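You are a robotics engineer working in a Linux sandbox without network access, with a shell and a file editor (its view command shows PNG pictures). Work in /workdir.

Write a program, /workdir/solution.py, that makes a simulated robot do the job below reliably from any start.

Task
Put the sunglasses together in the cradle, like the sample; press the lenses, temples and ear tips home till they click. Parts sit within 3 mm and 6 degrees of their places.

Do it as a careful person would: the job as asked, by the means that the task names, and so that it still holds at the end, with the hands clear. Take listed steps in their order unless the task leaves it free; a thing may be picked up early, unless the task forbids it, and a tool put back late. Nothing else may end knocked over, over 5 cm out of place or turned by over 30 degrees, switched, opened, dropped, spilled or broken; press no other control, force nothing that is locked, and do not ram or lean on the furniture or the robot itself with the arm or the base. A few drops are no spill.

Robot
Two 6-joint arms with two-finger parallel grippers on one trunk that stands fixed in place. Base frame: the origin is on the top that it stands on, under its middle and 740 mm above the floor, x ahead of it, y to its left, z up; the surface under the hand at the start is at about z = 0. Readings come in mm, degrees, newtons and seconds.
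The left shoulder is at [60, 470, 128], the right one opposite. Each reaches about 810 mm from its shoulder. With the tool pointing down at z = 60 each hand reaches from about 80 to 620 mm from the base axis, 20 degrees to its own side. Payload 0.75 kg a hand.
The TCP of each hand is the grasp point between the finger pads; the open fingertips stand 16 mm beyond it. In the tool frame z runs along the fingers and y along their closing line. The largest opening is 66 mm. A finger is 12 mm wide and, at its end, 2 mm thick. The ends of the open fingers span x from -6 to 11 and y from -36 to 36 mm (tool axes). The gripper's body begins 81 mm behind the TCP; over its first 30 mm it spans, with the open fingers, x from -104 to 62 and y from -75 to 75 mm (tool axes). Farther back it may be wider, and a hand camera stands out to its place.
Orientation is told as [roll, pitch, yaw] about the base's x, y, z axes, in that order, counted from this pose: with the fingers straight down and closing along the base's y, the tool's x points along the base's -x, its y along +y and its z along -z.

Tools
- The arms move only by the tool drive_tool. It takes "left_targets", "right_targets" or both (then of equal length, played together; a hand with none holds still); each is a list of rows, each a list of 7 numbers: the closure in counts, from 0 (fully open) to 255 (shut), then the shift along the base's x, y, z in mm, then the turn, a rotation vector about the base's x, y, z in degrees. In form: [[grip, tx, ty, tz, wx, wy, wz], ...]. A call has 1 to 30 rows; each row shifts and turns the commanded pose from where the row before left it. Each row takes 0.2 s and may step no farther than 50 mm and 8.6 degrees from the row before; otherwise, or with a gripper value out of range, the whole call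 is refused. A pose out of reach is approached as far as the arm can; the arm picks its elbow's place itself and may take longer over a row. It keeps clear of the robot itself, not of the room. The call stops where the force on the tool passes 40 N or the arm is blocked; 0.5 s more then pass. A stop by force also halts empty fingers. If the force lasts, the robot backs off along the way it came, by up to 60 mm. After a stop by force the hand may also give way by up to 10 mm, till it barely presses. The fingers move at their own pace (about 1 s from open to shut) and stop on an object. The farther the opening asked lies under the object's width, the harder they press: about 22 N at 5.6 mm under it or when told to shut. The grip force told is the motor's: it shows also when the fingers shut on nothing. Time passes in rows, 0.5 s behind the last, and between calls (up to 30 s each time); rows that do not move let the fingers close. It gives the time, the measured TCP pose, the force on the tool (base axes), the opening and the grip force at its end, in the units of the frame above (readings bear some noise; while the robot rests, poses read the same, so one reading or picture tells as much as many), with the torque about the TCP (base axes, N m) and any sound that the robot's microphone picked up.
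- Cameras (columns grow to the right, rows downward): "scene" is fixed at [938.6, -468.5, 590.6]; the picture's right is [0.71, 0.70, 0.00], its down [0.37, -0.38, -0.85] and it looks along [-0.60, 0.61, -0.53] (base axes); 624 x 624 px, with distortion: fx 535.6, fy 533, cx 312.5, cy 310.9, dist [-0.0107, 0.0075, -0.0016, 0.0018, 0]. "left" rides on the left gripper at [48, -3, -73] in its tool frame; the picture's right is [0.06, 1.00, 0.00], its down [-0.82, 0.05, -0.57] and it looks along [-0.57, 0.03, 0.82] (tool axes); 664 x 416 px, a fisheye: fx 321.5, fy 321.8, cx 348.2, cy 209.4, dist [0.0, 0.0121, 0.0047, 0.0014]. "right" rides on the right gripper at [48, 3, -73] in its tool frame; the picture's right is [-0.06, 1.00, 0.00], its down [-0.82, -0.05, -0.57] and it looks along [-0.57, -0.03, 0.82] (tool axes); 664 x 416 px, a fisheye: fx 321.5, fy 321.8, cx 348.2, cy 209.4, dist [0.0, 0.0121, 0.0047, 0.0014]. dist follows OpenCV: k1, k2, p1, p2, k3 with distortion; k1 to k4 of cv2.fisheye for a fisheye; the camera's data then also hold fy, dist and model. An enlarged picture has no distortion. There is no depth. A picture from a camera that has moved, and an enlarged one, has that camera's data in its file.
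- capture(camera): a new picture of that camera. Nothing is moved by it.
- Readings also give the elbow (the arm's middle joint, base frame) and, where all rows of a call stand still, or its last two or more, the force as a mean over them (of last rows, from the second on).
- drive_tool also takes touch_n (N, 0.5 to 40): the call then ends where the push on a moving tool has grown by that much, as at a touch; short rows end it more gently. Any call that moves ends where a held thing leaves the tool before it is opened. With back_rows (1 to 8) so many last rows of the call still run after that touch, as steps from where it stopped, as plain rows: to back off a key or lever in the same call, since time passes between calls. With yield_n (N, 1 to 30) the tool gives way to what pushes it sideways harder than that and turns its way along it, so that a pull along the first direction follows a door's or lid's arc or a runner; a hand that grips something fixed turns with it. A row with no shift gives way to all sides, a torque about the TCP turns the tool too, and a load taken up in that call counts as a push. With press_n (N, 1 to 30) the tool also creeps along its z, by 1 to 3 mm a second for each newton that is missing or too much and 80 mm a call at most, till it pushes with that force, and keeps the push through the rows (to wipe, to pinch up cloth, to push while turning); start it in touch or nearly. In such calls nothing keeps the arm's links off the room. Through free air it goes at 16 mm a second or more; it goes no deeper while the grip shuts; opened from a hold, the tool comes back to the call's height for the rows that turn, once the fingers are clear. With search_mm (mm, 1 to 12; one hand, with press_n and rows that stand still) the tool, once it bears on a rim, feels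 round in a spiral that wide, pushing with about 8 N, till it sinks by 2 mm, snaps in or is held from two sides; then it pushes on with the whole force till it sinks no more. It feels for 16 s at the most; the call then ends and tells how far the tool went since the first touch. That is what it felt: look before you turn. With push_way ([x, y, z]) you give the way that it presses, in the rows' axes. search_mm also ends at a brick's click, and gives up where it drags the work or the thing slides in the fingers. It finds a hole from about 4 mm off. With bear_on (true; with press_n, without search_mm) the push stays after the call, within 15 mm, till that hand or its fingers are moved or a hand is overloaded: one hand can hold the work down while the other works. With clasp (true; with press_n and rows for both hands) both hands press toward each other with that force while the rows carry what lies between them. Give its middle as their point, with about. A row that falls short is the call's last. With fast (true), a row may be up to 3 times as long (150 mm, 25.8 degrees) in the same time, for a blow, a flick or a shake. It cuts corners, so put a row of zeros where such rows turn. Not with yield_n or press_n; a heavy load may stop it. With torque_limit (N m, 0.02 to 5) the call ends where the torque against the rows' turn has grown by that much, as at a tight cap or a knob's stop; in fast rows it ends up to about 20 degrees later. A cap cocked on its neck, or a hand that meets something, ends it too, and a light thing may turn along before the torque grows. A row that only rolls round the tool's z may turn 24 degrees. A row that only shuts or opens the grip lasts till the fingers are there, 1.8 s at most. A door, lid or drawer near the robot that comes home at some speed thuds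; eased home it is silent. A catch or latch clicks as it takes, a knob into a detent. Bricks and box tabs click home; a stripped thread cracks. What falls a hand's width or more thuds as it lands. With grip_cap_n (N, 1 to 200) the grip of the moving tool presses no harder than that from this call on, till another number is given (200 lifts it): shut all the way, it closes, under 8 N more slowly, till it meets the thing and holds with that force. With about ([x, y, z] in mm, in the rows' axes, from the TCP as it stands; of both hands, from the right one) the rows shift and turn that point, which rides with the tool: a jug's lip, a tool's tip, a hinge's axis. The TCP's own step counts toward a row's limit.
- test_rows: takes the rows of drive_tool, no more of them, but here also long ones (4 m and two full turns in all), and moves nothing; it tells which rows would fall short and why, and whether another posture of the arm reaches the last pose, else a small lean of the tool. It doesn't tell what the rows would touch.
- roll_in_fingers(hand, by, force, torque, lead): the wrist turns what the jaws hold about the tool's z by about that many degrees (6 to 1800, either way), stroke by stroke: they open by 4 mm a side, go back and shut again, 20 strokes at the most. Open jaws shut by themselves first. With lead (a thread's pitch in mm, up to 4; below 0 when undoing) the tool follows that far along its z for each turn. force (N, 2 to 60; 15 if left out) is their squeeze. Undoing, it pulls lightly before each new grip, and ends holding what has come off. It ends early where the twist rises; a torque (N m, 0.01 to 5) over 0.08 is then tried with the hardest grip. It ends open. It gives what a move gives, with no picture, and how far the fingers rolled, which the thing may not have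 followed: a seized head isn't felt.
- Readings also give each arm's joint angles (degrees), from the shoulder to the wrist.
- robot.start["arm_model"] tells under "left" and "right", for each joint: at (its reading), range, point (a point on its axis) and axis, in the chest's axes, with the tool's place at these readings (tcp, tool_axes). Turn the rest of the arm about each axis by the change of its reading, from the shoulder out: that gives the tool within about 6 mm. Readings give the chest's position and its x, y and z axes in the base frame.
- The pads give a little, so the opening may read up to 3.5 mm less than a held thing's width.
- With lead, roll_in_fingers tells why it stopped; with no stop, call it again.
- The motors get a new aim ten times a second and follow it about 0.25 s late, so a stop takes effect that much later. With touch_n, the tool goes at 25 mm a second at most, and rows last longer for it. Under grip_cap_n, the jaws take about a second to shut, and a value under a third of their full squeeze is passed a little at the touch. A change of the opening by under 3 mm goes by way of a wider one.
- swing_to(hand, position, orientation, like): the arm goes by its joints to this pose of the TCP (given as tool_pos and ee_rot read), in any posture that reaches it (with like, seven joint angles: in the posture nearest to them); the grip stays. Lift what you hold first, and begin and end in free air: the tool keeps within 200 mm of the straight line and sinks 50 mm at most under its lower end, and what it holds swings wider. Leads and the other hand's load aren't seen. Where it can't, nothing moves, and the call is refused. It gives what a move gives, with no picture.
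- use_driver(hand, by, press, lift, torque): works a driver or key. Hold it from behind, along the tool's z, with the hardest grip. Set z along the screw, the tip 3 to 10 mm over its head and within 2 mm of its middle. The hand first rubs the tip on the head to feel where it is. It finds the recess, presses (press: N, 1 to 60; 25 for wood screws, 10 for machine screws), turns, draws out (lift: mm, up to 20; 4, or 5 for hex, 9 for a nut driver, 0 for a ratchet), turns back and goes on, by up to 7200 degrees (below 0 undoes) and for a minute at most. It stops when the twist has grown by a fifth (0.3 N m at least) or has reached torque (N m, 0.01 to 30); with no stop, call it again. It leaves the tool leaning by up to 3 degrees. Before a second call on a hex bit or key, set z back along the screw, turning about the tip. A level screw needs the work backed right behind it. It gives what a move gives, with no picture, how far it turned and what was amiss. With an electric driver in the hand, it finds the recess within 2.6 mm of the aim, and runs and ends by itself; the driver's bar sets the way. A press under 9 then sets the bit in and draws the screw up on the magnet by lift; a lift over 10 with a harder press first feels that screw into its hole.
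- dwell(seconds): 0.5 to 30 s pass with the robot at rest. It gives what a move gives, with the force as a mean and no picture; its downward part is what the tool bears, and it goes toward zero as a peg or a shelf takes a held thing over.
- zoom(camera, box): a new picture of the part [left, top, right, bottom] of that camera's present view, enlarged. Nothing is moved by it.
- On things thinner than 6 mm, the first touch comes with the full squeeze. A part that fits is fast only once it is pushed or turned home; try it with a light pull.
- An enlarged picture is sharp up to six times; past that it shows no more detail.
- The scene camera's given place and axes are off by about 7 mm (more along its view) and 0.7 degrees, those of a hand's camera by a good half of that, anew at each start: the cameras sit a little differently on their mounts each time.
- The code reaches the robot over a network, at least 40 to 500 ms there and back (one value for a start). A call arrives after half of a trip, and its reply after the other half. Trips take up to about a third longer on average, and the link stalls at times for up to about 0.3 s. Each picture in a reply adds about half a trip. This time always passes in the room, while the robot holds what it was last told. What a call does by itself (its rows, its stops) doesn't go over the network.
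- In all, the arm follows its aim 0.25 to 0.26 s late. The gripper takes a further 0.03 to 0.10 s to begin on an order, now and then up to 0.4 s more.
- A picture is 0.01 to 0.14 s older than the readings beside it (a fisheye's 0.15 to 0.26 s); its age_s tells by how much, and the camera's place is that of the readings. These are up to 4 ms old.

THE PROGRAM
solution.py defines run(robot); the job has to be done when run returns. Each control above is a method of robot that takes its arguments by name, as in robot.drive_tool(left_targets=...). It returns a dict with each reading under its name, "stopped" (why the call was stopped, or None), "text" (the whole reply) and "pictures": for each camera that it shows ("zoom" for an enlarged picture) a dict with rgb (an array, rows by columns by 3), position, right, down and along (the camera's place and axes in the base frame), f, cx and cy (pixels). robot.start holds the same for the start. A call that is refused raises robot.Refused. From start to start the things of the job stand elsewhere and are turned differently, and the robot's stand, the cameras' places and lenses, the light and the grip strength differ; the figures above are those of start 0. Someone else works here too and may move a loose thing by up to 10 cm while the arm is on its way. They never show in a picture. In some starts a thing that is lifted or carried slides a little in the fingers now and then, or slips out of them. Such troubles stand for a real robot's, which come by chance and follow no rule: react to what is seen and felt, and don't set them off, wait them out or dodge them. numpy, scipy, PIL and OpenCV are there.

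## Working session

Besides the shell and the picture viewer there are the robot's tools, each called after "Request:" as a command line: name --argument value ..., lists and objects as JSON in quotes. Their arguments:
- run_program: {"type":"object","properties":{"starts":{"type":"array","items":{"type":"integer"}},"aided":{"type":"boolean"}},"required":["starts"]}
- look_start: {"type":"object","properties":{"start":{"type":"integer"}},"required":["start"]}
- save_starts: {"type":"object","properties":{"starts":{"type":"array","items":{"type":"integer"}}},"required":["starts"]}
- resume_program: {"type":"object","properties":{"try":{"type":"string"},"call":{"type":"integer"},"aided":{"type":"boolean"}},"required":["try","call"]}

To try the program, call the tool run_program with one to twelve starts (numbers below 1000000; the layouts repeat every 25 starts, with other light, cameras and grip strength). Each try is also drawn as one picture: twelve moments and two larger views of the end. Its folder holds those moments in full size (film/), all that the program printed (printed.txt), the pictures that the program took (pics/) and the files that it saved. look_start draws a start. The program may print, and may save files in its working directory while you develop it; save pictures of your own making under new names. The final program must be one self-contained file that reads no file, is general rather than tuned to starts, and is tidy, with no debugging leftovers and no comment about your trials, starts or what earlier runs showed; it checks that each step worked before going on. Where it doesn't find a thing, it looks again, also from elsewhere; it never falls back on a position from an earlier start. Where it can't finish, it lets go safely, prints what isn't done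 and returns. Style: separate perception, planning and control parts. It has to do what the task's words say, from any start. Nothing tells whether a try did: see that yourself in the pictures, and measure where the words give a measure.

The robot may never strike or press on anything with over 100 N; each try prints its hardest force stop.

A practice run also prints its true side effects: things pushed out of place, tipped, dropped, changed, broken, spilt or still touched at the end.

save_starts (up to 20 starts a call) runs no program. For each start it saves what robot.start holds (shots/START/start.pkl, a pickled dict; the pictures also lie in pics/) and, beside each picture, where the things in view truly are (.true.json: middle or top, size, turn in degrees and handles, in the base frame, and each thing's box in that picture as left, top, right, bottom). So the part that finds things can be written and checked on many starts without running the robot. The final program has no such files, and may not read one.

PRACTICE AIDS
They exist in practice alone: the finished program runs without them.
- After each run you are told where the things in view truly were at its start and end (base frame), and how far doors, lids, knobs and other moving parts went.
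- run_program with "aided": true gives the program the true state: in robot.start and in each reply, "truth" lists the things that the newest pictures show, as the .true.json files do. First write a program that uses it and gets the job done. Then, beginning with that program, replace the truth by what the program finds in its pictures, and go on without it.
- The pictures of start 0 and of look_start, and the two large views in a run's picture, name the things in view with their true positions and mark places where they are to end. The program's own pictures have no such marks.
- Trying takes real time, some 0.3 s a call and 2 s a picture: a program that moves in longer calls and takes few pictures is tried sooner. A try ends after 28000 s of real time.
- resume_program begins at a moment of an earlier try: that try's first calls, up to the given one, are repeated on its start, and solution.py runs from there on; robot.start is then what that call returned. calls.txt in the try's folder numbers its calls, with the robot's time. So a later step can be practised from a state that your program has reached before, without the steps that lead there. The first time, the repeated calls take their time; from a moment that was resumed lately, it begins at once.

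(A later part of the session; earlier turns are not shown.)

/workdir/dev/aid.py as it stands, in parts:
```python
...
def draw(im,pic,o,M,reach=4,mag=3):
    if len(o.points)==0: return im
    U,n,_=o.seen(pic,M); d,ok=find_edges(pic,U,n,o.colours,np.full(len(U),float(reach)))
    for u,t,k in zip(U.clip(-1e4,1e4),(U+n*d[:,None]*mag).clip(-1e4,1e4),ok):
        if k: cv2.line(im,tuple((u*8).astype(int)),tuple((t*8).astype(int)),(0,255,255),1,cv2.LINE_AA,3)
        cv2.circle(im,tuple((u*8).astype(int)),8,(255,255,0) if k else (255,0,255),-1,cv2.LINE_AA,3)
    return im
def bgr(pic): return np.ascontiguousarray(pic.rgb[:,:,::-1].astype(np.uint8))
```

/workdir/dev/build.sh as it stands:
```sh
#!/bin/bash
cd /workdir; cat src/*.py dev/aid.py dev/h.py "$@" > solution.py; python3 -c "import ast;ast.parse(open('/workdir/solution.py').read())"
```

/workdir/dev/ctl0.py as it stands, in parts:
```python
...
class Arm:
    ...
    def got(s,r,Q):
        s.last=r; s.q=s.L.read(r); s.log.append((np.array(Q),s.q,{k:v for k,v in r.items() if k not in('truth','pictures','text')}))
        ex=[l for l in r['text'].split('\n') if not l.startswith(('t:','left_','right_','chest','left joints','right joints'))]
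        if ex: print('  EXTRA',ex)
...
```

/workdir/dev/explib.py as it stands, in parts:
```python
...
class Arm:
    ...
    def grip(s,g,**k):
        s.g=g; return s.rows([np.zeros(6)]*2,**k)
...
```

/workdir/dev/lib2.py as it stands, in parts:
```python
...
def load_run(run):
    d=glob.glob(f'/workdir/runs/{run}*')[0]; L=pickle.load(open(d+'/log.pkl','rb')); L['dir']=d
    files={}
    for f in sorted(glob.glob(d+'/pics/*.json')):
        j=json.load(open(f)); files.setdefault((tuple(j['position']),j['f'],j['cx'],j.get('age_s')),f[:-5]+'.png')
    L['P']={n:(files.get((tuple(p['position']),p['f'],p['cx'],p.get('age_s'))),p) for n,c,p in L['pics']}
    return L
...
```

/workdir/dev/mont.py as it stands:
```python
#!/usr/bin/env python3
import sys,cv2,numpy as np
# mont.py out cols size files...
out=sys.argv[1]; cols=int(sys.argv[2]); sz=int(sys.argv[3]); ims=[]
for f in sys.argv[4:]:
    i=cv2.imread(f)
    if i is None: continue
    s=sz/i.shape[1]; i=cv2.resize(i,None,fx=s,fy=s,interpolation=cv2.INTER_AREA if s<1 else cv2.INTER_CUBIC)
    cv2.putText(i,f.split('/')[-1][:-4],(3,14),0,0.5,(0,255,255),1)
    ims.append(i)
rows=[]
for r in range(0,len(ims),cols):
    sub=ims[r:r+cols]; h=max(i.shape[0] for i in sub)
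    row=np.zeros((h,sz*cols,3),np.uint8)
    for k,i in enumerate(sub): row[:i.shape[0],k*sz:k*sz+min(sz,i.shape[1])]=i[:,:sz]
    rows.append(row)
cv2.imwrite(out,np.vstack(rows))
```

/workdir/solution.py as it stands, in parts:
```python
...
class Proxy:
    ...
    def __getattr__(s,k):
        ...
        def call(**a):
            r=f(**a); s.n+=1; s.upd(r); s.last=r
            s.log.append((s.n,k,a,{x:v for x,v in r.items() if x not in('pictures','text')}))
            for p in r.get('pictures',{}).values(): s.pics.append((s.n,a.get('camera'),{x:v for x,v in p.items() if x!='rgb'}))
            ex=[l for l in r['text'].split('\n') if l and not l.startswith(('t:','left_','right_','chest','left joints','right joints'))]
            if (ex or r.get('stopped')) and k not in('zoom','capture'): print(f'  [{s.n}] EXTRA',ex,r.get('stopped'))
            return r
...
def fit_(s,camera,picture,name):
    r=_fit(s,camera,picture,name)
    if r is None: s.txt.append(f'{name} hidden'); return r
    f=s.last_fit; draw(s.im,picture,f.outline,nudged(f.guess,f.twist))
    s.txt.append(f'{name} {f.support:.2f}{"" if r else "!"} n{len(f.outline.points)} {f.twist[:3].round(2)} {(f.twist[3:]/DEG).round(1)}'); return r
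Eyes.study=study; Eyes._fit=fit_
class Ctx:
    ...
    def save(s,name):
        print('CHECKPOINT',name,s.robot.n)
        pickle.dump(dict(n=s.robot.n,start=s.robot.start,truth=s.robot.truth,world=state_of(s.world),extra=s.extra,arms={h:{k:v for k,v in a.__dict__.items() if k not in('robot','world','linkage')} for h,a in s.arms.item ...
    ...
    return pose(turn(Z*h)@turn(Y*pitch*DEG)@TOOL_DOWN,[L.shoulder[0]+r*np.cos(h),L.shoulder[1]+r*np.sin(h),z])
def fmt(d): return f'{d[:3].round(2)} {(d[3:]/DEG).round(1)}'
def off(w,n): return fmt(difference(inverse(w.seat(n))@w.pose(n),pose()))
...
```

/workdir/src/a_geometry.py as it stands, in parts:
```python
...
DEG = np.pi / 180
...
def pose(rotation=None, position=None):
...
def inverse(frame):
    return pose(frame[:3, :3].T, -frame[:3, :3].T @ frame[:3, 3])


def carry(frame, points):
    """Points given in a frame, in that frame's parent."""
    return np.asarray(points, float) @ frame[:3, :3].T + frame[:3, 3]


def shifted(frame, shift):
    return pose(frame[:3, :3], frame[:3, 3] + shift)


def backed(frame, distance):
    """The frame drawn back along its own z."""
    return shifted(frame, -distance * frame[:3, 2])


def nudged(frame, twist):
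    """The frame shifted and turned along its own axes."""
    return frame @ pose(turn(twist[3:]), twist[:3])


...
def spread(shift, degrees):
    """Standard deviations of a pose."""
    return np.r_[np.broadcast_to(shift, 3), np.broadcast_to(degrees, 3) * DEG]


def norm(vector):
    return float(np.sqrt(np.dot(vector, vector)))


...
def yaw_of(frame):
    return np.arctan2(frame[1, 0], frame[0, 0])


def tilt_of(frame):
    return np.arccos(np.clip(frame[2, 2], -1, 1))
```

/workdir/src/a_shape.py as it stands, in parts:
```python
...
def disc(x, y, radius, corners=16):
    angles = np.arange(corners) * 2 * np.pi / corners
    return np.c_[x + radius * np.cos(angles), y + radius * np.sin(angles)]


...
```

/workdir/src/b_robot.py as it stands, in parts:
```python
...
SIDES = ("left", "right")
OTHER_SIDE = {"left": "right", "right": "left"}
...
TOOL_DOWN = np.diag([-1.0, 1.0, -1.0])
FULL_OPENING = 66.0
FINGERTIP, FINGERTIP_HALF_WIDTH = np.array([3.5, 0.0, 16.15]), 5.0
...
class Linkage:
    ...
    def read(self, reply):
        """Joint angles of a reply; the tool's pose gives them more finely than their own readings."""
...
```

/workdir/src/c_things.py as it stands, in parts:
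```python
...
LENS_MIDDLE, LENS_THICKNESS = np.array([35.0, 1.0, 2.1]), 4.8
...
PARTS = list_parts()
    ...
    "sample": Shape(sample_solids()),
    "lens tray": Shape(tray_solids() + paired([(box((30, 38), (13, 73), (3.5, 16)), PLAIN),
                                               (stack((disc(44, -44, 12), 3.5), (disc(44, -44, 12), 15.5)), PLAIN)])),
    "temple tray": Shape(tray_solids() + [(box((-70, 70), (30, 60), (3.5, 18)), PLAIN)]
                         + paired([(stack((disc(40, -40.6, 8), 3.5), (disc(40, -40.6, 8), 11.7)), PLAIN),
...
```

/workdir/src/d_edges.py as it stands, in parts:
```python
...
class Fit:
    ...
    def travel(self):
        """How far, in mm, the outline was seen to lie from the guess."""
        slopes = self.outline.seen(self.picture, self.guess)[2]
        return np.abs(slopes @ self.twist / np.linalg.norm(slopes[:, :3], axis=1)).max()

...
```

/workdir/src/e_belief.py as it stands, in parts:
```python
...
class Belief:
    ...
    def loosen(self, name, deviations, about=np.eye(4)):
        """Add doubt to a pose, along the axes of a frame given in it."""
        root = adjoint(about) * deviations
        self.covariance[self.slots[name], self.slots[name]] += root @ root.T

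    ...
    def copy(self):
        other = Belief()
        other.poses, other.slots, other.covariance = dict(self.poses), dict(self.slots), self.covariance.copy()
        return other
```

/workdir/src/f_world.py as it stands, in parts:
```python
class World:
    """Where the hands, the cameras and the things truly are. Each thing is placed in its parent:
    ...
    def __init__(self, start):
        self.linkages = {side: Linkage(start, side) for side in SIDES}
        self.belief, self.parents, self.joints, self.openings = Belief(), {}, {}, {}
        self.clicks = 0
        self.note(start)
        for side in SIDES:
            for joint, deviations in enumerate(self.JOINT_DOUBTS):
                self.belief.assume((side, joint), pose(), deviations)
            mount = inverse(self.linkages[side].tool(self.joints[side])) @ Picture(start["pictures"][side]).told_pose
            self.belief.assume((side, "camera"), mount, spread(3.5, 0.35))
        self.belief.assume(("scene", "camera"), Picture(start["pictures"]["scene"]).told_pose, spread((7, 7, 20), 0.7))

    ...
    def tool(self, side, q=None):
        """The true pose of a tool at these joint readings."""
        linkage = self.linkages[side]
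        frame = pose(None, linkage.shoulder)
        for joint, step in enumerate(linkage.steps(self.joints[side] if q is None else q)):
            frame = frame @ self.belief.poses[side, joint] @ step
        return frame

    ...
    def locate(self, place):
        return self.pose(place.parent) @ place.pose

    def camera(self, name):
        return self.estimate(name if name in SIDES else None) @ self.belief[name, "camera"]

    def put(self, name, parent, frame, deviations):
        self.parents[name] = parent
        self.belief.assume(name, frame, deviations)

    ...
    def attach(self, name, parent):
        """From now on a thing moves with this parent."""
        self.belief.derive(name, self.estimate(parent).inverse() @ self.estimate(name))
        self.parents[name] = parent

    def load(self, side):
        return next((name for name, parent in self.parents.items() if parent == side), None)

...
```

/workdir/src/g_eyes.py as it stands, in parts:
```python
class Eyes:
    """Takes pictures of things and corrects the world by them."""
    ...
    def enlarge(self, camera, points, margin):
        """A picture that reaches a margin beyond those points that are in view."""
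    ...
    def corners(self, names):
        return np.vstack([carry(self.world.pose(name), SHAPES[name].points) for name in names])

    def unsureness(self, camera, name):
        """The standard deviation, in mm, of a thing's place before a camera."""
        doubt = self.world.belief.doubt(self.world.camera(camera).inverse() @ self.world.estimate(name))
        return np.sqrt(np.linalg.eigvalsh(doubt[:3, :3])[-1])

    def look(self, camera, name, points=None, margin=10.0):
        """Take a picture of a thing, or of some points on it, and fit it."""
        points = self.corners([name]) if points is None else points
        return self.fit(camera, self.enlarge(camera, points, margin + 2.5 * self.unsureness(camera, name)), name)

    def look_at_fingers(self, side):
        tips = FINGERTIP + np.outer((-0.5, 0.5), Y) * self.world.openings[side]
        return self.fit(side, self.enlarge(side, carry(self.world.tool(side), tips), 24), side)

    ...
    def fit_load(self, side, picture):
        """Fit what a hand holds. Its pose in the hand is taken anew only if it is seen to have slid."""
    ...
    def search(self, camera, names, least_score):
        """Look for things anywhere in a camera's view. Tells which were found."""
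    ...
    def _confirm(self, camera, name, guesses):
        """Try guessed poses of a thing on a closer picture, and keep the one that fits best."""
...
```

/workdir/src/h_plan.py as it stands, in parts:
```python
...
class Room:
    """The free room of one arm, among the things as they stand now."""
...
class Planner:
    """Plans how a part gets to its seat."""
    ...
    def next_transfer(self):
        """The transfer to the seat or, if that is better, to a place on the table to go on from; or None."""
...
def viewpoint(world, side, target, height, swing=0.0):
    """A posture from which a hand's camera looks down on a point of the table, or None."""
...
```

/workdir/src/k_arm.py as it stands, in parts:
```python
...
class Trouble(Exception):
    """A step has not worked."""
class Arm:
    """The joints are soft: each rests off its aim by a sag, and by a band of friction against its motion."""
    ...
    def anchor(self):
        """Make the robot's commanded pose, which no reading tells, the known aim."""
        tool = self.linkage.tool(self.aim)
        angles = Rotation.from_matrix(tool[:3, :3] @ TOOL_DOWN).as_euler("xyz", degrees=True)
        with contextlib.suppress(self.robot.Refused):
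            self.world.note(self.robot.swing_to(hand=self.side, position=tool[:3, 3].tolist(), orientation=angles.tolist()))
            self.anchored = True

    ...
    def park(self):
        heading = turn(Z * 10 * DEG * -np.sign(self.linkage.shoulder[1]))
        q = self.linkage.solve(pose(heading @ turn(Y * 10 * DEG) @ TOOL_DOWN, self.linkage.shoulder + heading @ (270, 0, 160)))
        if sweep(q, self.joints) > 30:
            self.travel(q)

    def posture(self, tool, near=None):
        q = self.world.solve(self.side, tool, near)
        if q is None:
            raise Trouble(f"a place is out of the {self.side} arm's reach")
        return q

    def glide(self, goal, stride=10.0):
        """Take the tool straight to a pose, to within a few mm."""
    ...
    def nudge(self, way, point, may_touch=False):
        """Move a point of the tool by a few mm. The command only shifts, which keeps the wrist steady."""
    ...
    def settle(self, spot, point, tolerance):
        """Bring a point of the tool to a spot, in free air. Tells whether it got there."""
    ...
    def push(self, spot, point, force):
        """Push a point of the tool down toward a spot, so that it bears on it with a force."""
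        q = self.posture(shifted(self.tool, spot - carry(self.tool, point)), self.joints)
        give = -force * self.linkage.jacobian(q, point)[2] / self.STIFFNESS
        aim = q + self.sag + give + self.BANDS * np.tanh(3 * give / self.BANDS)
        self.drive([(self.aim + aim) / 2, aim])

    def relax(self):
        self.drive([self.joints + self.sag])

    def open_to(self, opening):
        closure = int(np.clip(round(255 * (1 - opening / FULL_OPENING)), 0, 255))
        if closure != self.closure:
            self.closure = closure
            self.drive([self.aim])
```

```bash
cd /workdir; cat > src/m_job.py <<'E'
# ======================================================================================
# Control: the job.
# ======================================================================================

class Lost(Trouble):
    """A thing is not where it was."""

    def __init__(self, name):
        super().__init__(f"the {name} is not seen where it was")
        self.name = name


class Job:
    """Mounts the parts one by one, and tries again where a step has not worked."""

    SURVEY = [(280, 330), (400, 90), (270, 190), (160, 130), (150, 280), (0, 240)]
    SECOND_SURVEY = [(380, 400), (400, 200), (300, 40), (180, 30), (80, 180), (-40, 330), (-60, 160)]
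    FEELING = [(0, 0), (0, 0), (0, 1.3), (0, -1.3), (0.9, 0), (-0.9, 0), (0, 2.6), (0, -2.6)]

    def __init__(self, robot):
        self.robot, self.world = robot, World(robot.start)
        self.eyes = Eyes(robot, self.world)
        self.arms = {side: Arm(robot, self.world, side) for side in SIDES}
        self.mounted = []

    def run(self):
        self.prepare()
        for kind in ("frame", "lens", "temple", "ear tip"):
            for name in self.in_order([name for name, part in PARTS.items() if part.kind == kind and name not in self.mounted]):
                self.mount(name)
        for arm in self.arms.values():
            arm.park()

    def use(self, side):
        """An arm, with the other one out of its way."""
        self.arms[OTHER_SIDE[side]].park()
        return self.arms[side]

    # Finding things.

    def prepare(self):
        for arm in self.arms.values():
            x, y, z = arm.tool[:3, 3]
            arm.aim = arm.posture(pose(TOOL_DOWN, (x, y, max(z + 15, 260))))
            arm.anchor()
        for side, arm in self.arms.items():
            arm.park()
        for side, arm in self.arms.items():
            for opening in (20, 50):
                arm.open_to(opening)
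                self.eyes.look_at_fingers(side)
            arm.open_to(FULL_OPENING)
        missing = self.survey(["sample", "frame", "lens tray", "temple tray", "cradle"], self.SURVEY, 0.75)
        if set(missing) - {"sample"}:
            missing = self.survey(missing, self.SECOND_SURVEY + self.SURVEY, 0.5)
        if set(missing) - {"sample"}:
            raise Trouble("not found: " + ", ".join(missing))

    def face(self, side, target, height, swing=0.0):
        """Take a hand's camera over a point of the table. Tells whether it got there."""
        q = viewpoint(self.world, side, target, height, swing)
        if q is not None:
            self.use(side).travel(q)
        return q is not None

    def survey(self, names, targets, least_score):
        """Look over each arm's half of the table. Tells which things are still missing."""
        for (side, way), (x, y) in itertools.product(zip(SIDES, (1, -1)), targets):
            if names and self.face(side, (x, y * way), 340):
                found = self.eyes.search(side, names, least_score)
                names = [name for name in names if name not in found]
        return names

    def find_again(self, name):
        """Look for a thing, or for what it is on: near its last place first, then everywhere."""
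        world, root = self.world, name
        while world.parents[root] in world.parents:
            root = world.parents[root]
        names = [root] + [name] * (name != root and name not in self.mounted)
        last = world.pose(name)[:2, 3]
        near = [last + offset for offset in [np.zeros(2), *disc(0, 0, 90, 4)]]
        far = [np.array((x, y * way)) for x, y in self.SURVEY + self.SECOND_SURVEY for way in (1, -1)]
        sides = sorted(SIDES, key=lambda side: norm(world.linkages[side].shoulder[:2] - last))
        views = [(side, target, 260) for side in sides for target in near]
        views += [(SIDES[int(target[1] < 0)], target, 320) for target in sorted(far, key=lambda target: norm(target - last))]
        for side, target, height in views:
            if not world.load(side):
                self.arms[side].open_to(FULL_OPENING)
            if self.face(side, target, height) and self.eyes.search(side, names, 0.55):
                return
        raise Trouble(f"the {name} is not found")

    def see(self, side, name, points=None, margin=10.0):
        """Look at a thing that is in view, or may be."""
        fit = self.eyes.look(side, name, points, margin)
        if fit.in_view and not fit.found:
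            self.world.belief.loosen(name, spread((3, 3, 1), (2, 2, 4)))
            if not self.eyes.fit(side, fit.picture, name).found:
                raise Lost(name)

    # Handling parts.

    def in_order(self, names):
        """The seat that is farther from the arm comes first, so that the hand need not reach over the other."""
        def distance(name):
            side = SIDES[int(self.world.pose(name)[1, 3] < 0)]
            return norm(self.world.locate(PARTS[name].seat)[:3, 3] - self.world.linkages[side].shoulder)

        return sorted(names, key=distance, reverse=True)

    def mount(self, name):
        lost = None
        for _ in range(8):
            if lost:
                self.find_again(lost)
            try:
                lost = None
                if self.move(name):
                    self.mounted.append(name)
                    return
            except Trouble as trouble:
                print(f"{name}: {trouble}")
                lost = trouble.name if isinstance(trouble, Lost) else None
                raise  # DEV
        raise Trouble(f"the {name} would not go in")

    def move(self, name):
        """Take a part one transfer further. Tells whether it is mounted."""
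        world = self.world
        transfer = Planner(world, name).next_transfer()
        if transfer is None:
            raise Trouble(f"no arm can take the {name} to its seat")
        print('TRANSFER', name, transfer.side, transfer.grip.width, round(np.arcsin(-transfer.grip.tool[2, 0]) / DEG), round(transfer.cost, 2), transfer.goal.parent)  # DEV
        arm = self.use(transfer.side)
        for thing in ("cradle", name):
            if self.eyes.unsureness(arm.side, thing) > 5 and self.face(arm.side, world.pose(thing)[:3, 3], 230):
                self.see(arm.side, thing)
        self.take(arm, transfer)
        self.bring(arm, transfer)
        clicks = world.clicks
        self.lower(arm, transfer)
        seated, kind = transfer.goal is PARTS[name].seat, PARTS[name].kind
        if seated and kind in ("temple", "ear tip"):
            self.press(arm, world.locate(transfer.goal)[:3, 3], world.belief.poses[name][:3, 3], clicks)
        self.release(arm, transfer)
        if seated and kind == "lens":
            self.press_lens(arm, name, clicks)
        arm.glide(backed(arm.tool, transfer.retreat))
        self.see(arm.side, name)
        return seated

    def spread_fingers(self, arm, transfer, q):
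        """Open round a part as far as there is room."""
        room = Room(self.world, arm.side, [transfer.name], other_arm=False)
        gaps = {opening: min(room.gaps(q, opening)[0], 3) for opening in transfer.grip.width + np.array([17, 13, 9, 6])}
        arm.open_to(next(opening for opening, gap in gaps.items() if gap > max(gaps.values()) - 0.7))

    def take(self, arm, transfer):
        world, name, side = self.world, transfer.name, arm.side

        def grasp():
            return world.pose(name) @ transfer.grip.tool

        self.spread_fingers(arm, transfer, arm.posture(grasp()))
        arm.travel(arm.posture(backed(grasp(), transfer.retreat)))
        self.see(side, name, margin=20)
        arm.glide(backed(grasp(), transfer.retreat - 12))
        arm.glide(backed(grasp(), 14))
        self.see(side, name)
        arm.settle(carry(backed(grasp(), 5), FINGERTIP), FINGERTIP, (1.5, 1.5, 2.5))
        if not arm.settle(carry(grasp(), FINGERTIP), FINGERTIP, (1.8, 1.8, 0.9)):
            raise Trouble("the fingers did not get round it")
        arm.open_to(0)
        print('   width', world.openings[side])  # DEV
        if not -4 < world.openings[side] - transfer.grip.width < 2.5:
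            raise Trouble("the fingers missed it")
        world.attach(name, side)
        give = spread((0.3, 1, 0.2), (2, 0.7, 2)) if PARTS[name].kind == "temple" else spread((0.7, 1.5, 0.4), (2, 2, 4))
        world.belief.loosen(name, give, transfer.grip.tool @ pose(None, FINGERTIP))
        arm.glide(shifted(arm.tool, Z * (transfer.origin.depth + 25)), 5)
        fit = self.eyes.look(side, name)
        if not (fit.found or self.eyes.fit_load(side, fit.picture).found):
            raise Trouble("it is not seen in the fingers")

    def above(self, transfer, height):
        """The tool's pose with its load at a height over the goal."""
        return shifted(self.world.locate(transfer.goal), Z * height) @ inverse(self.world.belief.poses[transfer.name])

    def see_goal(self, arm, transfer):
        if transfer.goal is PARTS[transfer.name].seat:
            self.see(arm.side, transfer.goal.parent, self.world.locate(transfer.goal)[None, :3, 3], 45 + 45 * (transfer.name == "frame"))

    def bring(self, arm, transfer):
        arm.travel(arm.posture(self.above(transfer, transfer.goal.depth + 35)))
        if not self.eyes.fit_load(arm.side, self.eyes.enlarge(arm.side, self.eyes.corners([transfer.name]), 12)).found:
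            raise Trouble("it is not seen in the fingers")
        self.see_goal(arm, transfer)
        arm.glide(self.above(transfer, transfer.goal.depth + 9))
        self.see_goal(arm, transfer)

    def lower(self, arm, transfer):
        """Lower a held part into its place. Where it lands on the rim, lift it and feel round."""
        world, goal = self.world, transfer.goal
        engaged = max(0.6 * goal.depth, 2.5)
        play = 1.0 if 0 < goal.depth < 4 else 4.0
        for offset in self.FEELING:
            nose, spot = world.belief.poses[transfer.name][:3, 3], carry(world.locate(goal), (*offset, 0))
            arm.settle(spot + Z * (goal.depth + 2.5), nose, (0.6, 0.6, 1.6))
            for deeper in (0, 1.5, 3, 5):
                arm.nudge(spot + Z * (min(engaged, goal.depth - 1) - 1.5 - deeper) - carry(arm.tool, nose), nose, may_touch=True)
                miss = carry(arm.tool, nose) - spot
                print('   lower', offset, miss.round(2))  # DEV
                if miss[2] < engaged:
                    break
            if miss[2] < engaged and norm(miss[:2]) < play:
                return
            for rise in (3, 4, 6):
                if carry(arm.tool, nose)[2] < spot[2] + goal.depth + 1:
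                    arm.nudge(Z * (spot[2] + goal.depth + rise - carry(arm.tool, nose)[2]), nose, may_touch=True)
            self.unsettle()
            self.see_goal(arm, transfer)
        raise Trouble("it does not go into its place")

    def unsettle(self):
        """The cradle and the frame in it may have been pushed a little."""
        self.world.belief.loosen("cradle", spread((0.3, 0.3, 0), (0, 0, 0.15)))
        if self.world.parents["frame"] == "cradle":
            self.world.belief.loosen("frame", spread((0.6, 0.6, 0.05), (0.1, 0.05, 0.5)))

    def press(self, arm, spot, point, clicks):
        """Push harder and harder till a click has been heard, and once more."""
        for force in (2, 5, 8, 12, 18, 25):
            clicked = self.world.clicks > clicks
            arm.push(spot, point, force)
            print('   press', force, (carry(arm.tool, point) - spot).round(2))  # DEV
            if clicked and force >= 5:
                break
        arm.relax()
        if self.world.clicks == clicks:
            raise Trouble("it does not click")

    def release(self, arm, transfer):
        self.spread_fingers(arm, transfer, arm.joints)
        fast = PARTS[transfer.name].kind in ("temple", "ear tip")
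        self.world.put(transfer.name, transfer.goal.parent, transfer.goal.pose, spread(0.3, 0.7) if fast else spread((1.2, 1.2, 0.3), (0.5, 0.5, 2)))
        self.unsettle()

    def press_lens(self, arm, name, clicks):
        spot = carry(self.world.pose(name), Z * LENS_THICKNESS)
        corner = FINGERTIP - X * FINGERTIP_HALF_WIDTH * np.tanh(20 * arm.tool[2, 0])
        arm.glide(shifted(arm.tool, Z * 16))
        arm.open_to(0)
        arm.settle(spot + Z * 5, corner, (2, 2, 2))
        self.press(arm, spot, corner, clicks)
        arm.glide(shifted(arm.tool, Z * 12))
        arm.open_to(FULL_OPENING - 10)


def run(robot):
    Job(robot).run()
E
cat > dev/h.py <<'E'
# ---- dev harness
import pickle,os,time,traceback
np.set_printoptions(suppress=True,precision=2,linewidth=200)
class Proxy:
    def __init__(s,robot,n=0): s.r=robot; s.n=n; s.log=[]; s.start=robot.start; s.Refused=robot.Refused; s.pics=[]
    def __getattr__(s,k):
        f=getattr(s.r,k)
        def call(**a):
            try: r=f(**a)
            except s.Refused as e: print('REFUSED',k,e); raise
            s.n+=1; s.last=r
            s.log.append((s.n,k,a,{x:v for x,v in r.items() if x not in('pictures','text')}))
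            for p in r.get('pictures',{}).values(): s.pics.append((s.n,a.get('camera'),{x:v for x,v in p.items() if x!='rgb'}))
            ex=[l for l in r['text'].split('\n') if l and not l.startswith(('t:','left_','right_','chest','left joints','right joints'))]
            if (ex or r.get('stopped')) and k not in('zoom','capture'): print(f'  [{s.n}] EXTRA',ex,r.get('stopped'))
            return r
        return call
def state_of(w): return dict(poses=dict(w.belief.poses),slots=dict(w.belief.slots),cov=w.belief.covariance.copy(),parents=dict(w.parents),joints=dict(w.joints),openings=dict(w.openings))
def set_state(w,s):
    w.belief.poses,w.belief.slots,w.belief.covariance,w.parents,w.joints,w.openings=dict(s['poses']),dict(s['slots']),s['cov'].copy(),dict(s['parents']),dict(s['joints']),dict(s['openings'])
STUDIES=[]; NUDGES=[]
_fit=Eyes.fit; _confirm=Eyes._confirm; _search=Eyes.search; _mount=Job.mount; _nudge=Arm.nudge
def fit_(s,camera,picture,name):
    n=s.robot.pics[-1][0]; quiet=getattr(s,'quiet',None) is not None
    if not STUDIES or STUDIES[-1]['n']!=n: STUDIES.append(dict(n=n,camera=camera,names=[name],state=state_of(s.world))); s.im=bgr(picture)
    f=_fit(s,camera,picture,name)
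    if f.found or not quiet: draw(s.im,picture,f.outline,nudged(f.guess,f.twist))
    cv2.putText(s.im,f'{n} {camera}',(4,s.im.shape[0]-6),0,.7,(0,255,255),2); cv2.imwrite(f'ov_{n:04d}.jpg',s.im)
    if quiet: s.quiet.append(f'{f.support:.2f}')
    else: print(f'  [{n}] {camera[0]} sees {name} {f.support:.2f}{"" if f.found else "!"} n{len(f.outline.points)} {fmt(f.twist)}',f'tr {f.travel():.2f}' if f.in_view else '')
    return f
def confirm_(s,camera,name,guesses):
    s.quiet=[]; r=_confirm(s,camera,name,guesses); F=s.world.pose(name) if r else guesses[0]
    print(f'  [{s.robot.n}] {camera[0]} confirm {name} {r} score {s.guesses[0][0]:.2f}',' '.join(s.quiet),F[:3,3].round(),round(yaw_of(F)/DEG),round(tilt_of(F)/DEG)); s.quiet=None; return r
def search_(s,camera,names,least):
    STUDIES.append(dict(n=s.robot.n+2,camera=camera,names=list(names),state=state_of(s.world),search=True)); return _search(s,camera,names,least)
def save(j,name):
    print('CHECKPOINT',name,j.robot.n,'t',j.robot.log and [l[3]['t'] for l in j.robot.log if 't' in l[3]][-1])
    pickle.dump(dict(n=j.robot.n,start=j.robot.start,world=state_of(j.world),job={k:v for k,v in j.__dict__.items() if k in('mounted',)},arms={h:{k:v for k,v in a.__dict__.items() if k not in('robot','world','linkage')} for h,a in j.arms.items()}),open(f'ck_{j.robot.n}.pkl','wb'))
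def mount_(j,name): save(j,name); return _mount(j,name)
def nudge_(a,way,point,may_touch=False):
    d=dict(n=a.robot.n+1,side=a.side,way=way,point=point,touch=may_touch,q0=a.joints,aim0=a.aim,sag=a.sag); _nudge(a,way,point,may_touch); NUDGES.append(dict(d,q1=a.joints,aim1=a.aim))
Eyes.fit=fit_; Eyes._confirm=confirm_; Eyes.search=search_; Job.mount=mount_; Arm.nudge=nudge_
CK=None
def main(j): j.run()
def run(robot):
    t0=time.time()
    if CK:
        d=pickle.load(open(CK,'rb')); r=Proxy(robot,d['n']); r.start=d['start']; j=Job(r); set_state(j.world,d['world']); j.__dict__.update(d['job']); j.prepare=lambda:None
        for h,a in j.arms.items(): a.__dict__.update(d['arms'][h])
    else: r=Proxy(robot); j=Job(r)
    try: main(j)
    except Exception: print(traceback.format_exc())
    finally:
        print('END mounted',len(j.mounted),'calls',r.n,'real',round(time.time()-t0),'cpu',round(time.process_time()))
        pickle.dump(dict(log=r.log,pics=r.pics,studies=STUDIES,nudges=NUDGES,start=r.start),open('log.pkl','wb'))
def fmt(d): return f'{d[:3].round(2)} {(d[3:]/DEG).round(1)}'
E
dev/build.sh
```

```text
(no output)
```

Request:
run_program --starts '[19]' --aided true

```text
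start 19: the program ran to its end; ended at 345 s after 328 calls; force stops 0; side effects: none; picture: runs/017_start19/film.png
truly, at the start (base frame, mm): frame cradle middle [277.0, -45.0, 11.0], turned -163.0 degrees; sunglasses frame middle [443.0, -30.0, 7.0], turned 112.0 degrees; left tinted lens middle [305.0, -211.0, 19.0], turned 96.0 degrees; right tinted lens middle [315.0, -299.0, 19.0], turned 96.0 degrees; left temple middle [346.0, 231.0, 62.0], turned 83.0 degrees; right temple middle [355.0, 309.0, 62.0], turned 83.0 degrees; ear tip middle [438.0, 220.0, 41.0], turned 83.0 degrees; ear tip middle [447.0, 299.0, 41.0], turned 83.0 degrees; job tray middle [395.0, 265.0, 14.0], turned 83.0 degrees; job tray middle [266.0, -260.0, 8.0], turned 96.0 degrees; mounted sample middle [117.0, 160.0, 90.0], turned 116.0 degrees
truly, at the end (base frame, mm): frame cradle middle [277.0, -45.0, 11.0], turned -163.0 degrees; sunglasses frame middle [277.0, -44.0, 21.0], turned -163.0 degrees; left tinted lens middle [311.0, -34.0, 19.0], turned -163.0 degrees; right tinted lens middle [244.0, -54.0, 19.0], turned -162.0 degrees; left temple middle [345.0, -34.0, 71.0], turned -164.0 degrees; right temple middle [216.0, -73.0, 71.0], turned -163.0 degrees; ear tip middle [341.0, -27.0, 134.0], turned -164.0 degrees; ear tip middle [216.0, -66.0, 134.0], turned -163.0 degrees; job tray middle [396.0, 264.0, 14.0], turned 83.0 degrees; job tray middle [266.0, -260.0, 8.0], turned 96.0 degrees; mounted sample middle [117.0, 160.0, 90.0], turned 116.0 degrees
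NT left ear tip 256 t 266.0
TRANSFER left ear tip left 10 24 0.72 left temple
  [260] l sees left ear tip 1.00 n150 [-0.26  1.22 -0.2 ] [ 0.4  0.  -0.1] tr 0.90
  [264] l sees left ear tip 1.00 n214 [-0.05  0.45 -0.23] [ 0.3  0.1 -0. ] tr 0.23
     settle [-3.33 -0.79 -8.11]
     settle [-0.64 -0.68 -1.01]
     settle [-2.66 -0.99 -5.57]
     settle [-0.26  0.07 -0.34]
   width 9.0
  [270] l sees left ear tip 1.00 n91 [-0.57  0.32  0.21] [ 0.3 -0.3 -0.2] tr 0.77
  [273] l sees left ear tip 1.00 n95 [-0.   -0.04 -0.03] [-0.1  0.  -0. ] tr 0.04
  [275] l sees left temple 0.79 n92 [-0.03  0.74 -0.24] [ 0.  -0.1 -0.2] tr 0.53
  [278] l sees left temple 0.78 n93 [-0.04  0.09 -0.15] [ 0.1 -0.  -0.1] tr 0.18
     settle [ 1.81  0.61 -9.12]
     settle [1.02 0.3  0.21]
     settle [-1.03 -0.12  0.51]
     settle [-1.03 -0.22  0.51]
     settle [-0.72 -0.37  0.61]
     settle [ 0.59 -0.45  0.62]
     settle [ 0.45 -0.18  0.41]
   lower (0, 0) [-0.13 -0.91 11.1 ]
   lower (0, 0) [-0.36 -0.35  7.6 ]
   press 2 [ 0.77 -0.88  4.06]
  [288] EXTRA ['heard: snap'] None
   press 5 [ 0.17 -0.25 -0.22]
   press 8 [-0.2   1.35 -0.03]
  [290] EXTRA ['heard: pop'] None
  [291] EXTRA ['heard: snap'] None
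  [294] l sees left ear tip 1.00 n195 [-0.4  -0.65  0.21] [ 0.2  0.4 -0.6] tr 0.69
CHECKPOINT right ear tip 294 t 304.9
TRANSFER right ear tip left 10 24 0.68 right temple
  [297] l sees right ear tip 0.99 n149 [-0.41  0.17 -0.33] [ 0.3  0.1 -0.1] tr 0.49
  [301] l sees right ear tip 0.99 n203 [-0.22 -0.11  0.11] [0.2 0.1 0.1] tr 0.23
     settle [-2.81 -0.02 -6.83]
     settle [ 0.1  -0.83 -0.84]
     settle [-1.93 -0.61 -5.41]
     settle [ 0.43  0.06 -0.27]
   width 9.0
  [307] l sees right ear tip 1.00 n117 [-0.46  0.18  0.02] [ 0.2 -0.3  0.2] tr 0.72
  [310] l sees right ear tip 1.00 n128 [ 0.01 -0.05 -0.  ] [ 0. -0.  0.] tr 0.04
  [312] l sees right temple 0.75 n102 [ 0.04  0.16 -0.2 ] [ 0.1 -0.   0.1] tr 0.07
  [315] l sees right temple 0.67 n120 [ 0.01  0.17 -0.12] [0.  0.1 0.1] tr 0.12
     settle [ 0.34 -1.88 -3.88]
     settle [ 0.   -0.46  0.53]
   lower (0, 0) [ 0.4  -1.08 11.86]
   lower (0, 0) [ 0.39 -1.49 10.45]
   lower (0, 0) [ 0.41 -1.39 10.25]
   press 2 [ 0.62 -2.06  4.14]
  [321] EXTRA ['heard: snap'] None
   press 5 [ 0.1  -0.33 -0.36]
   press 8 [ 0.01  0.31 -0.46]
  [323] EXTRA ['heard: pop'] None
  [324] EXTRA ['heard: snap'] None
  [327] l sees right ear tip 1.00 n191 [-0.2  -0.6  -0.38] [-0.1  0.1 -0.5] tr 0.73
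END mounted 7 calls 328 real 525 cpu 13
```

```bash
cd /workdir; grep -v "settle" runs/017_start19/printed.txt | cut -c1-130 | head -130; python3 - <<'E'
exec(open('/workdir/dev/lib2.py').read())
L=load_run('017')
for n,k,a,r in L['log']:
    if 286<=n<=292: print(n,np.round(a.get('left_targets',[[0]])[-1],1),r['left_tool_pos'],r['left_ee_rot'],r['left_ft_force'],r['left_ft_torque'],r['left_gripper_width'])
E
```

```text
  [7] l sees left 1.00 n302 [ 7.49  1.25 -3.67] [0.2 0.2 0.3] tr 5.78
  [10] l sees left 1.00 n211 [ 0.24 -0.1  -0.3 ] [0.1 0.2 0.1] tr 0.24
  [14] r sees right 1.00 n282 [-1.45  0.25  1.97] [ 0.1  0.1 -0.3] tr 0.85
  [17] r sees right 1.00 n214 [ 0.25  0.03 -0.35] [0.1 0.  0.1] tr 0.17
  [23] l confirm sample False score 0.77 0.20 0.62 [102. 141.  30.] -66 0
  [25] l confirm frame False score 0.77 0.59 0.11 0.14 0.12 0.16 0.07 [102. 129.   6.] 114 0
  [27] l confirm temple tray True score 0.96 0.96 0.63 1.00 0.99 [397. 272.  -0.] 84 0
  [32] l confirm frame True score 1.00 0.96 0.12 [448. -20.   5.] 113 0
  [37] l confirm lens tray True score 0.92 0.95 0.95 0.31 0.40 0.96 0.95 [ 277. -257.    0.] 97 0
  [42] l confirm sample False score 0.89 0.10 0.50 [114. 162.  30.] -66 0
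  [44] l confirm cradle True score 1.00 1.00 [283. -39.  14.] -162 0
CHECKPOINT frame 69 t 68.0
TRANSFER frame right 16.7 0 0.53 cradle
  [72] r sees cradle 1.00 n173 [13.34 -3.43  1.66] [-1.6 -1.6 -4.2] tr 15.99
  [75] r sees frame 0.83 n443 [-4.36  0.43 -1.83] [-0.2  0.  -0.3] tr 4.70
  [79] r sees frame 0.99 n291 [-0.05 -0.4  -0.25] [ 0.  -0.3  0.1] tr 0.55
  [83] r sees frame 0.98 n324 [-0.57 -0.1   0.33] [ 0.1 -0.4 -0. ] tr 0.60
   width 16.3
  [90] r sees frame 0.97 n307 [ 0.03 -0.01  0.32] [ 0.3 -0.7 -0.3] tr 0.41
  [93] r sees frame 0.95 n335 [-0.03 -0.09 -0.19] [-0.1  0.  -0.1] tr 0.10
  [95] r sees cradle 0.97 n38 [0.49 1.47 0.36] [-0.1 -0.   0. ] tr 1.53
  [98] r sees cradle 1.00 n30 [ 0.09  0.05 -0.09] [-0.  0. -0.] tr 0.11
   lower (0, 0) [0.48 0.51 4.27]
   lower (0, 0) [-0.4  -0.52  1.13]
  [107] r sees frame 0.99 n331 [0.12 0.15 0.4 ] [-0.1  0.1  0.4] tr 0.38
CHECKPOINT left lens 107 t 106.8
TRANSFER left lens right 37.2 0 0.76 frame
  [111] r sees left lens 0.98 n182 [ 1.64 -0.21  0.25] [-0.  -0.1 -0.2] tr 1.60
  [115] r sees left lens 0.93 n257 [ 0.06 -0.1   0.1 ] [0.  0.1 0. ] tr 0.12
   width 35.4
  [121] r sees left lens 0.98 n195 [-0.31 -0.76  0.05] [ 0.4 -0.2 -0.6] tr 0.93
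  [124] r sees left lens 0.98 n206 [ 0.09 -0.02  0.03] [-0.   0.1 -0. ] tr 0.11
  [126] r sees frame 0.82 n175 [0.36 0.69 0.41] [-0.   0.3  0.1] tr 0.79
  [129] r sees frame 0.90 n215 [ 0.15 -0.2   0.16] [-0.3 -0.3  0. ] tr 0.37
   lower (0, 0) [0.08 0.17 1.13]
   press 2 [-0.53 -0.44  1.8 ]
  [138] EXTRA ['heard: snap'] None
   press 5 [-0.59 -0.97  0.3 ]
   press 8 [-0.59 -0.97  0.21]
  [145] r sees left lens 0.79 n228 [-0.13 -1.52  1.43] [-0.8 -0.   0.2] tr 1.77
CHECKPOINT right lens 145 t 145.9
TRANSFER right lens right 37.2 0 0.73 frame
  [149] r sees right lens 0.99 n189 [-0.14 -0.7   0.15] [-0.   0.1 -0.1] tr 0.73
  [153] r sees right lens 0.99 n258 [-0.27  0.16  0.13] [-0.   0.1 -0.1] tr 0.35
   width 35.4
  [159] r sees right lens 0.99 n193 [ 0.01 -0.06 -0.05] [0.2 0.1 0.1] tr 0.10
  [162] r sees right lens 0.96 n181 [ 0.07 -0.01  0.02] [-0.1  0.  -0. ] tr 0.08
  [164] r sees frame 0.88 n259 [ 0.05 -1.05  0.39] [ 0.4 -0.1 -0.4] tr 1.66
  [167] r sees frame 0.85 n321 [ 0.19 -0.27  0.09] [-0.  -0.  -0.1] tr 0.42
   lower (0, 0) [0.22 0.72 1.7 ]
  [175] EXTRA ['heard: snap'] None
   press 2 [-0.7   0.06  0.09]
   press 5 [-0.7   0.08 -0.03]
  [182] r sees right lens 0.81 n227 [-0.29  2.11  0.86] [-0.3  0.2  1.4] tr 2.56
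CHECKPOINT left temple 182 t 183.6
TRANSFER left temple left 5.5 20 0.73 frame
  [187] l sees left temple 0.69 n183 [-0.14 -0.65  0.36] [ 0.   0.2 -0.3] tr 0.42
  [191] l sees left temple 0.86 n220 [ 0.35 -0.52  1.17] [-0.   0.1 -0. ] tr 1.19
   width 5.3
  [198] l sees left temple 0.91 n220 [ 0.45 -0.2   0.61] [0.2 0.5 0.2] tr 1.31
  [201] l sees left temple 0.87 n226 [-0.   -0.29  0.24] [ 0.2 -0.   0.2] tr 0.23
  [203] l sees frame 0.89 n174 [-0.18 -0.18  0.61] [ 0.2 -0.1  0.1] tr 0.27
  [206] l sees frame 0.76 n207 [0.22 0.16 0.04] [ 0.1 -0.1 -0.1] tr 0.24
   lower (0, 0) [0.04 0.02 3.47]
  [216] EXTRA ['heard: snap'] None
   press 2 [-0.41  0.74  0.15]
   press 5 [-0.42  0.98 -0.05]
  [222] l sees left temple 0.78 n192 [-0.62 -1.1   0.29] [-0.1  0.2 -0.1] tr 0.64
CHECKPOINT right temple 222 t 229.3
TRANSFER right temple left 5.5 10 0.54 frame
  [225] l sees right temple 0.68 n151 [0.65 0.42 0.42] [-0.3 -0.2  0.4] tr 1.01
  [229] l sees right temple 0.85 n237 [ 0.47 -0.32  0.73] [-0.3 -0.1  0.4] tr 0.76
   width 5.5
  [235] l sees right temple 0.64 n222 [-0.83 -0.45  0.09] [-0.4 -1.2  0.2] tr 2.65
  [238] l sees right temple 0.77 n227 [-0.29 -0.32  0.07] [-0.   0.4  0.6] tr 0.27
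  [240] l sees frame 0.88 n149 [ 0.61 -1.5   0.35] [-0.  -0.2 -0.2] tr 1.54
  [243] l sees frame 0.87 n126 [ 0.35 -0.03  0.03] [-0.1  0.   0.1] tr 0.35
   lower (0, 0) [ 0.23 -0.23  3.77]
  [250] EXTRA ['heard: snap'] None
   press 2 [-0.3   0.28 -0.64]
   press 5 [-0.4   0.53 -0.64]
  [256] l sees right temple 0.62 n183 [ 0.12 -0.42  0.21] [-0.1  0.2 -0. ] tr 0.52
CHECKPOINT left ear tip 256 t 266.0
TRANSFER left ear tip left 10 24 0.72 left temple
  [260] l sees left ear tip 1.00 n150 [-0.26  1.22 -0.2 ] [ 0.4  0.  -0.1] tr 0.90
  [264] l sees left ear tip 1.00 n214 [-0.05  0.45 -0.23] [ 0.3  0.1 -0. ] tr 0.23
   width 9.0
  [270] l sees left ear tip 1.00 n91 [-0.57  0.32  0.21] [ 0.3 -0.3 -0.2] tr 0.77
  [273] l sees left ear tip 1.00 n95 [-0.   -0.04 -0.03] [-0.1  0.  -0. ] tr 0.04
  [275] l sees left temple 0.79 n92 [-0.03  0.74 -0.24] [ 0.  -0.1 -0.2] tr 0.53
  [278] l sees left temple 0.78 n93 [-0.04  0.09 -0.15] [ 0.1 -0.  -0.1] tr 0.18
   lower (0, 0) [-0.13 -0.91 11.1 ]
   lower (0, 0) [-0.36 -0.35  7.6 ]
   press 2 [ 0.77 -0.88  4.06]
  [288] EXTRA ['heard: snap'] None
   press 5 [ 0.17 -0.25 -0.22]
   press 8 [-0.2   1.35 -0.03]
  [290] EXTRA ['heard: pop'] None
  [291] EXTRA ['heard: snap'] None
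  [294] l sees left ear tip 1.00 n195 [-0.4  -0.65  0.21] [ 0.2  0.4 -0.6] tr 0.69
CHECKPOINT right ear tip 294 t 304.9
TRANSFER right ear tip left 10 24 0.68 right temple
  [297] l sees right ear tip 0.99 n149 [-0.41  0.17 -0.33] [ 0.3  0.1 -0.1] tr 0.49
  [301] l sees right ear tip 0.99 n203 [-0.22 -0.11  0.11] [0.2 0.1 0.1] tr 0.23
   width 9.0
  [307] l sees right ear tip 1.00 n117 [-0.46  0.18  0.02] [ 0.2 -0.3  0.2] tr 0.72
  [310] l sees right ear tip 1.00 n128 [ 0.01 -0.05 -0.  ] [ 0. -0.  0.] tr 0.04
  [312] l sees right temple 0.75 n102 [ 0.04  0.16 -0.2 ] [ 0.1 -0.   0.1] tr 0.07
  [315] l sees right temple 0.67 n120 [ 0.01  0.17 -0.12] [0.  0.1 0.1] tr 0.12
   lower (0, 0) [ 0.4  -1.08 11.86]
   lower (0, 0) [ 0.39 -1.49 10.45]
   lower (0, 0) [ 0.41 -1.39 10.25]
   press 2 [ 0.62 -2.06  4.14]
  [321] EXTRA ['heard: snap'] None
   press 5 [ 0.1  -0.33 -0.36]
   press 8 [ 0.01  0.31 -0.46]
  [323] EXTRA ['heard: pop'] None
  [324] EXTRA ['heard: snap'] None
  [327] l sees right ear tip 1.00 n191 [-0.2  -0.6  -0.38] [-0.1  0.1 -0.5] tr 0.73
END mounted 7 calls 328 real 525 cpu 13
286 [255.   -0.3  -0.3  -2.9   0.    0.    0. ] [340.6, -29.4, 141.7] [-2.5, -24.4, -56.2] [3.8, -7.5, 3.7] [0.06, 0.06, 0.01] 9.0
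287 [255.    0.4   1.2  -7.4   0.5   0.2  -0. ] [341.6, -29.7, 138.1] [-2.3, -24.9, -56.3] [2.7, -4.7, 8.6] [0.01, 0.05, 0.0] 9.0
288 [255.   -0.7   1.3  -3.7   0.4   0.   -0. ] [341.0, -29.0, 133.8] [-2.2, -25.0, -56.3] [2.5, -5.6, 11.4] [0.02, 0.04, -0.01] 9.0
289 [255.   -0.6   1.1  -3.1   0.5   0.2  -0. ] [340.6, -27.5, 134.0] [-2.0, -24.8, -56.5] [0.9, -1.0, 11.1] [-0.26, -0.13, -0.03] 9.0
290 [255.    3.4  -6.1  25.3  -3.3  -1.9   0. ] [340.8, -27.3, 134.1] [-1.9, -24.8, -56.6] [1.0, -1.6, 0.2] [-0.13, -0.01, 0.0] 9.0
291 [151.   0.   0.   0.   0.   0.   0.] [340.6, -27.6, 134.2] [-2.0, -24.9, -56.5] [2.9, -5.7, 0.7] [0.1, -0.01, -0.02] 26.9
292 [151.   -2.5   3.8   8.9   0.   -0.   -0.1] [322.6, -3.2, 196.3] [-2.0, -24.9, -56.8] [1.2, -0.5, -4.1] [-0.08, -0.06, 0.01] 26.9
```

View /workdir/runs/017_start19/film.png

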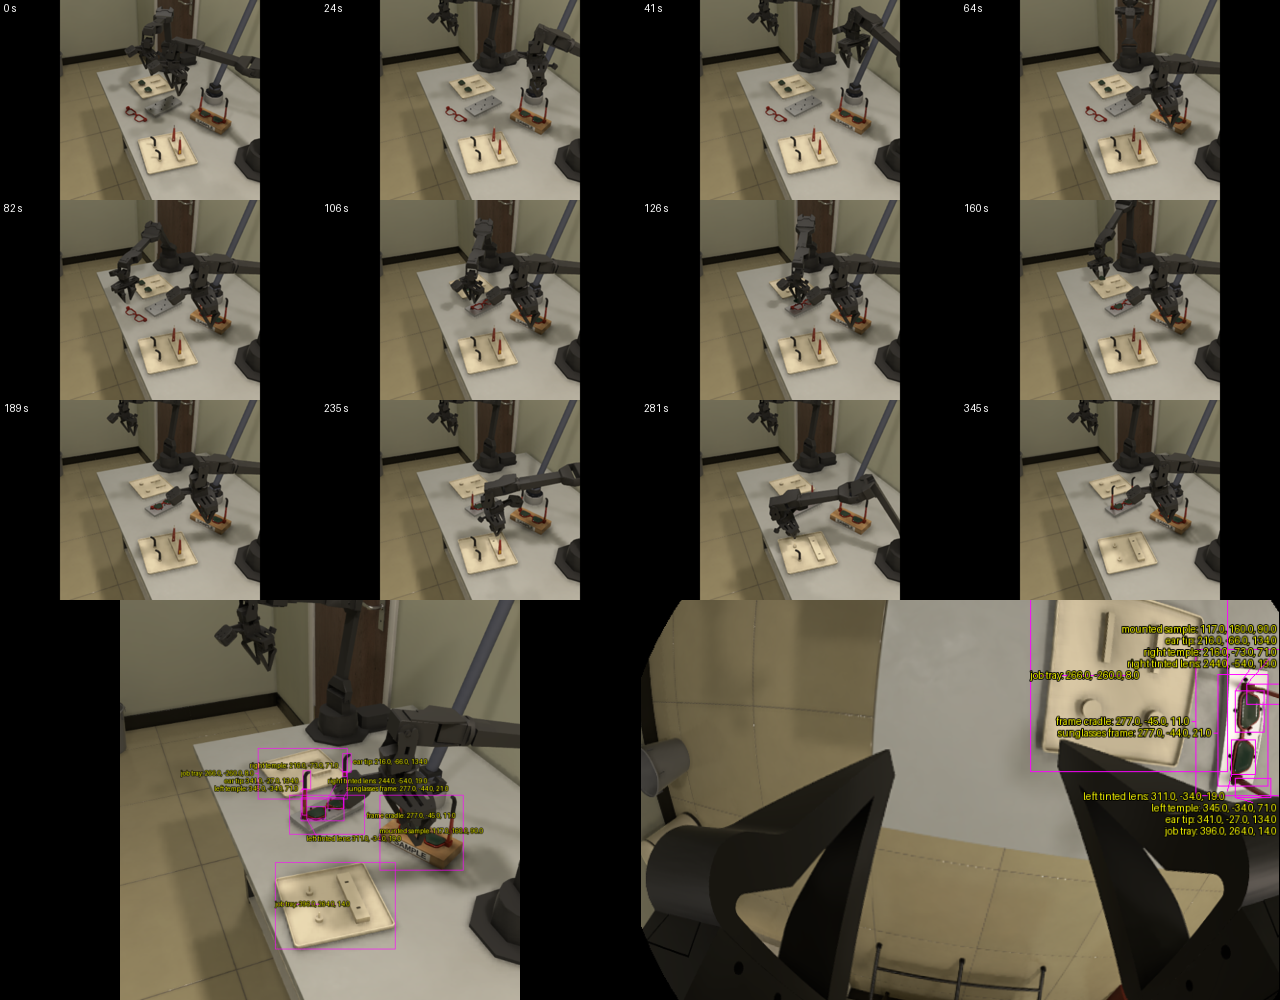

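```bash
cd /workdir; python3 dev/mont.py /tmp/m.jpg 4 500 runs/017_start19/ov_{0023,0042,0095,0145,0235,0256,0278,0327}.jpg
```

```text
(no output)
```

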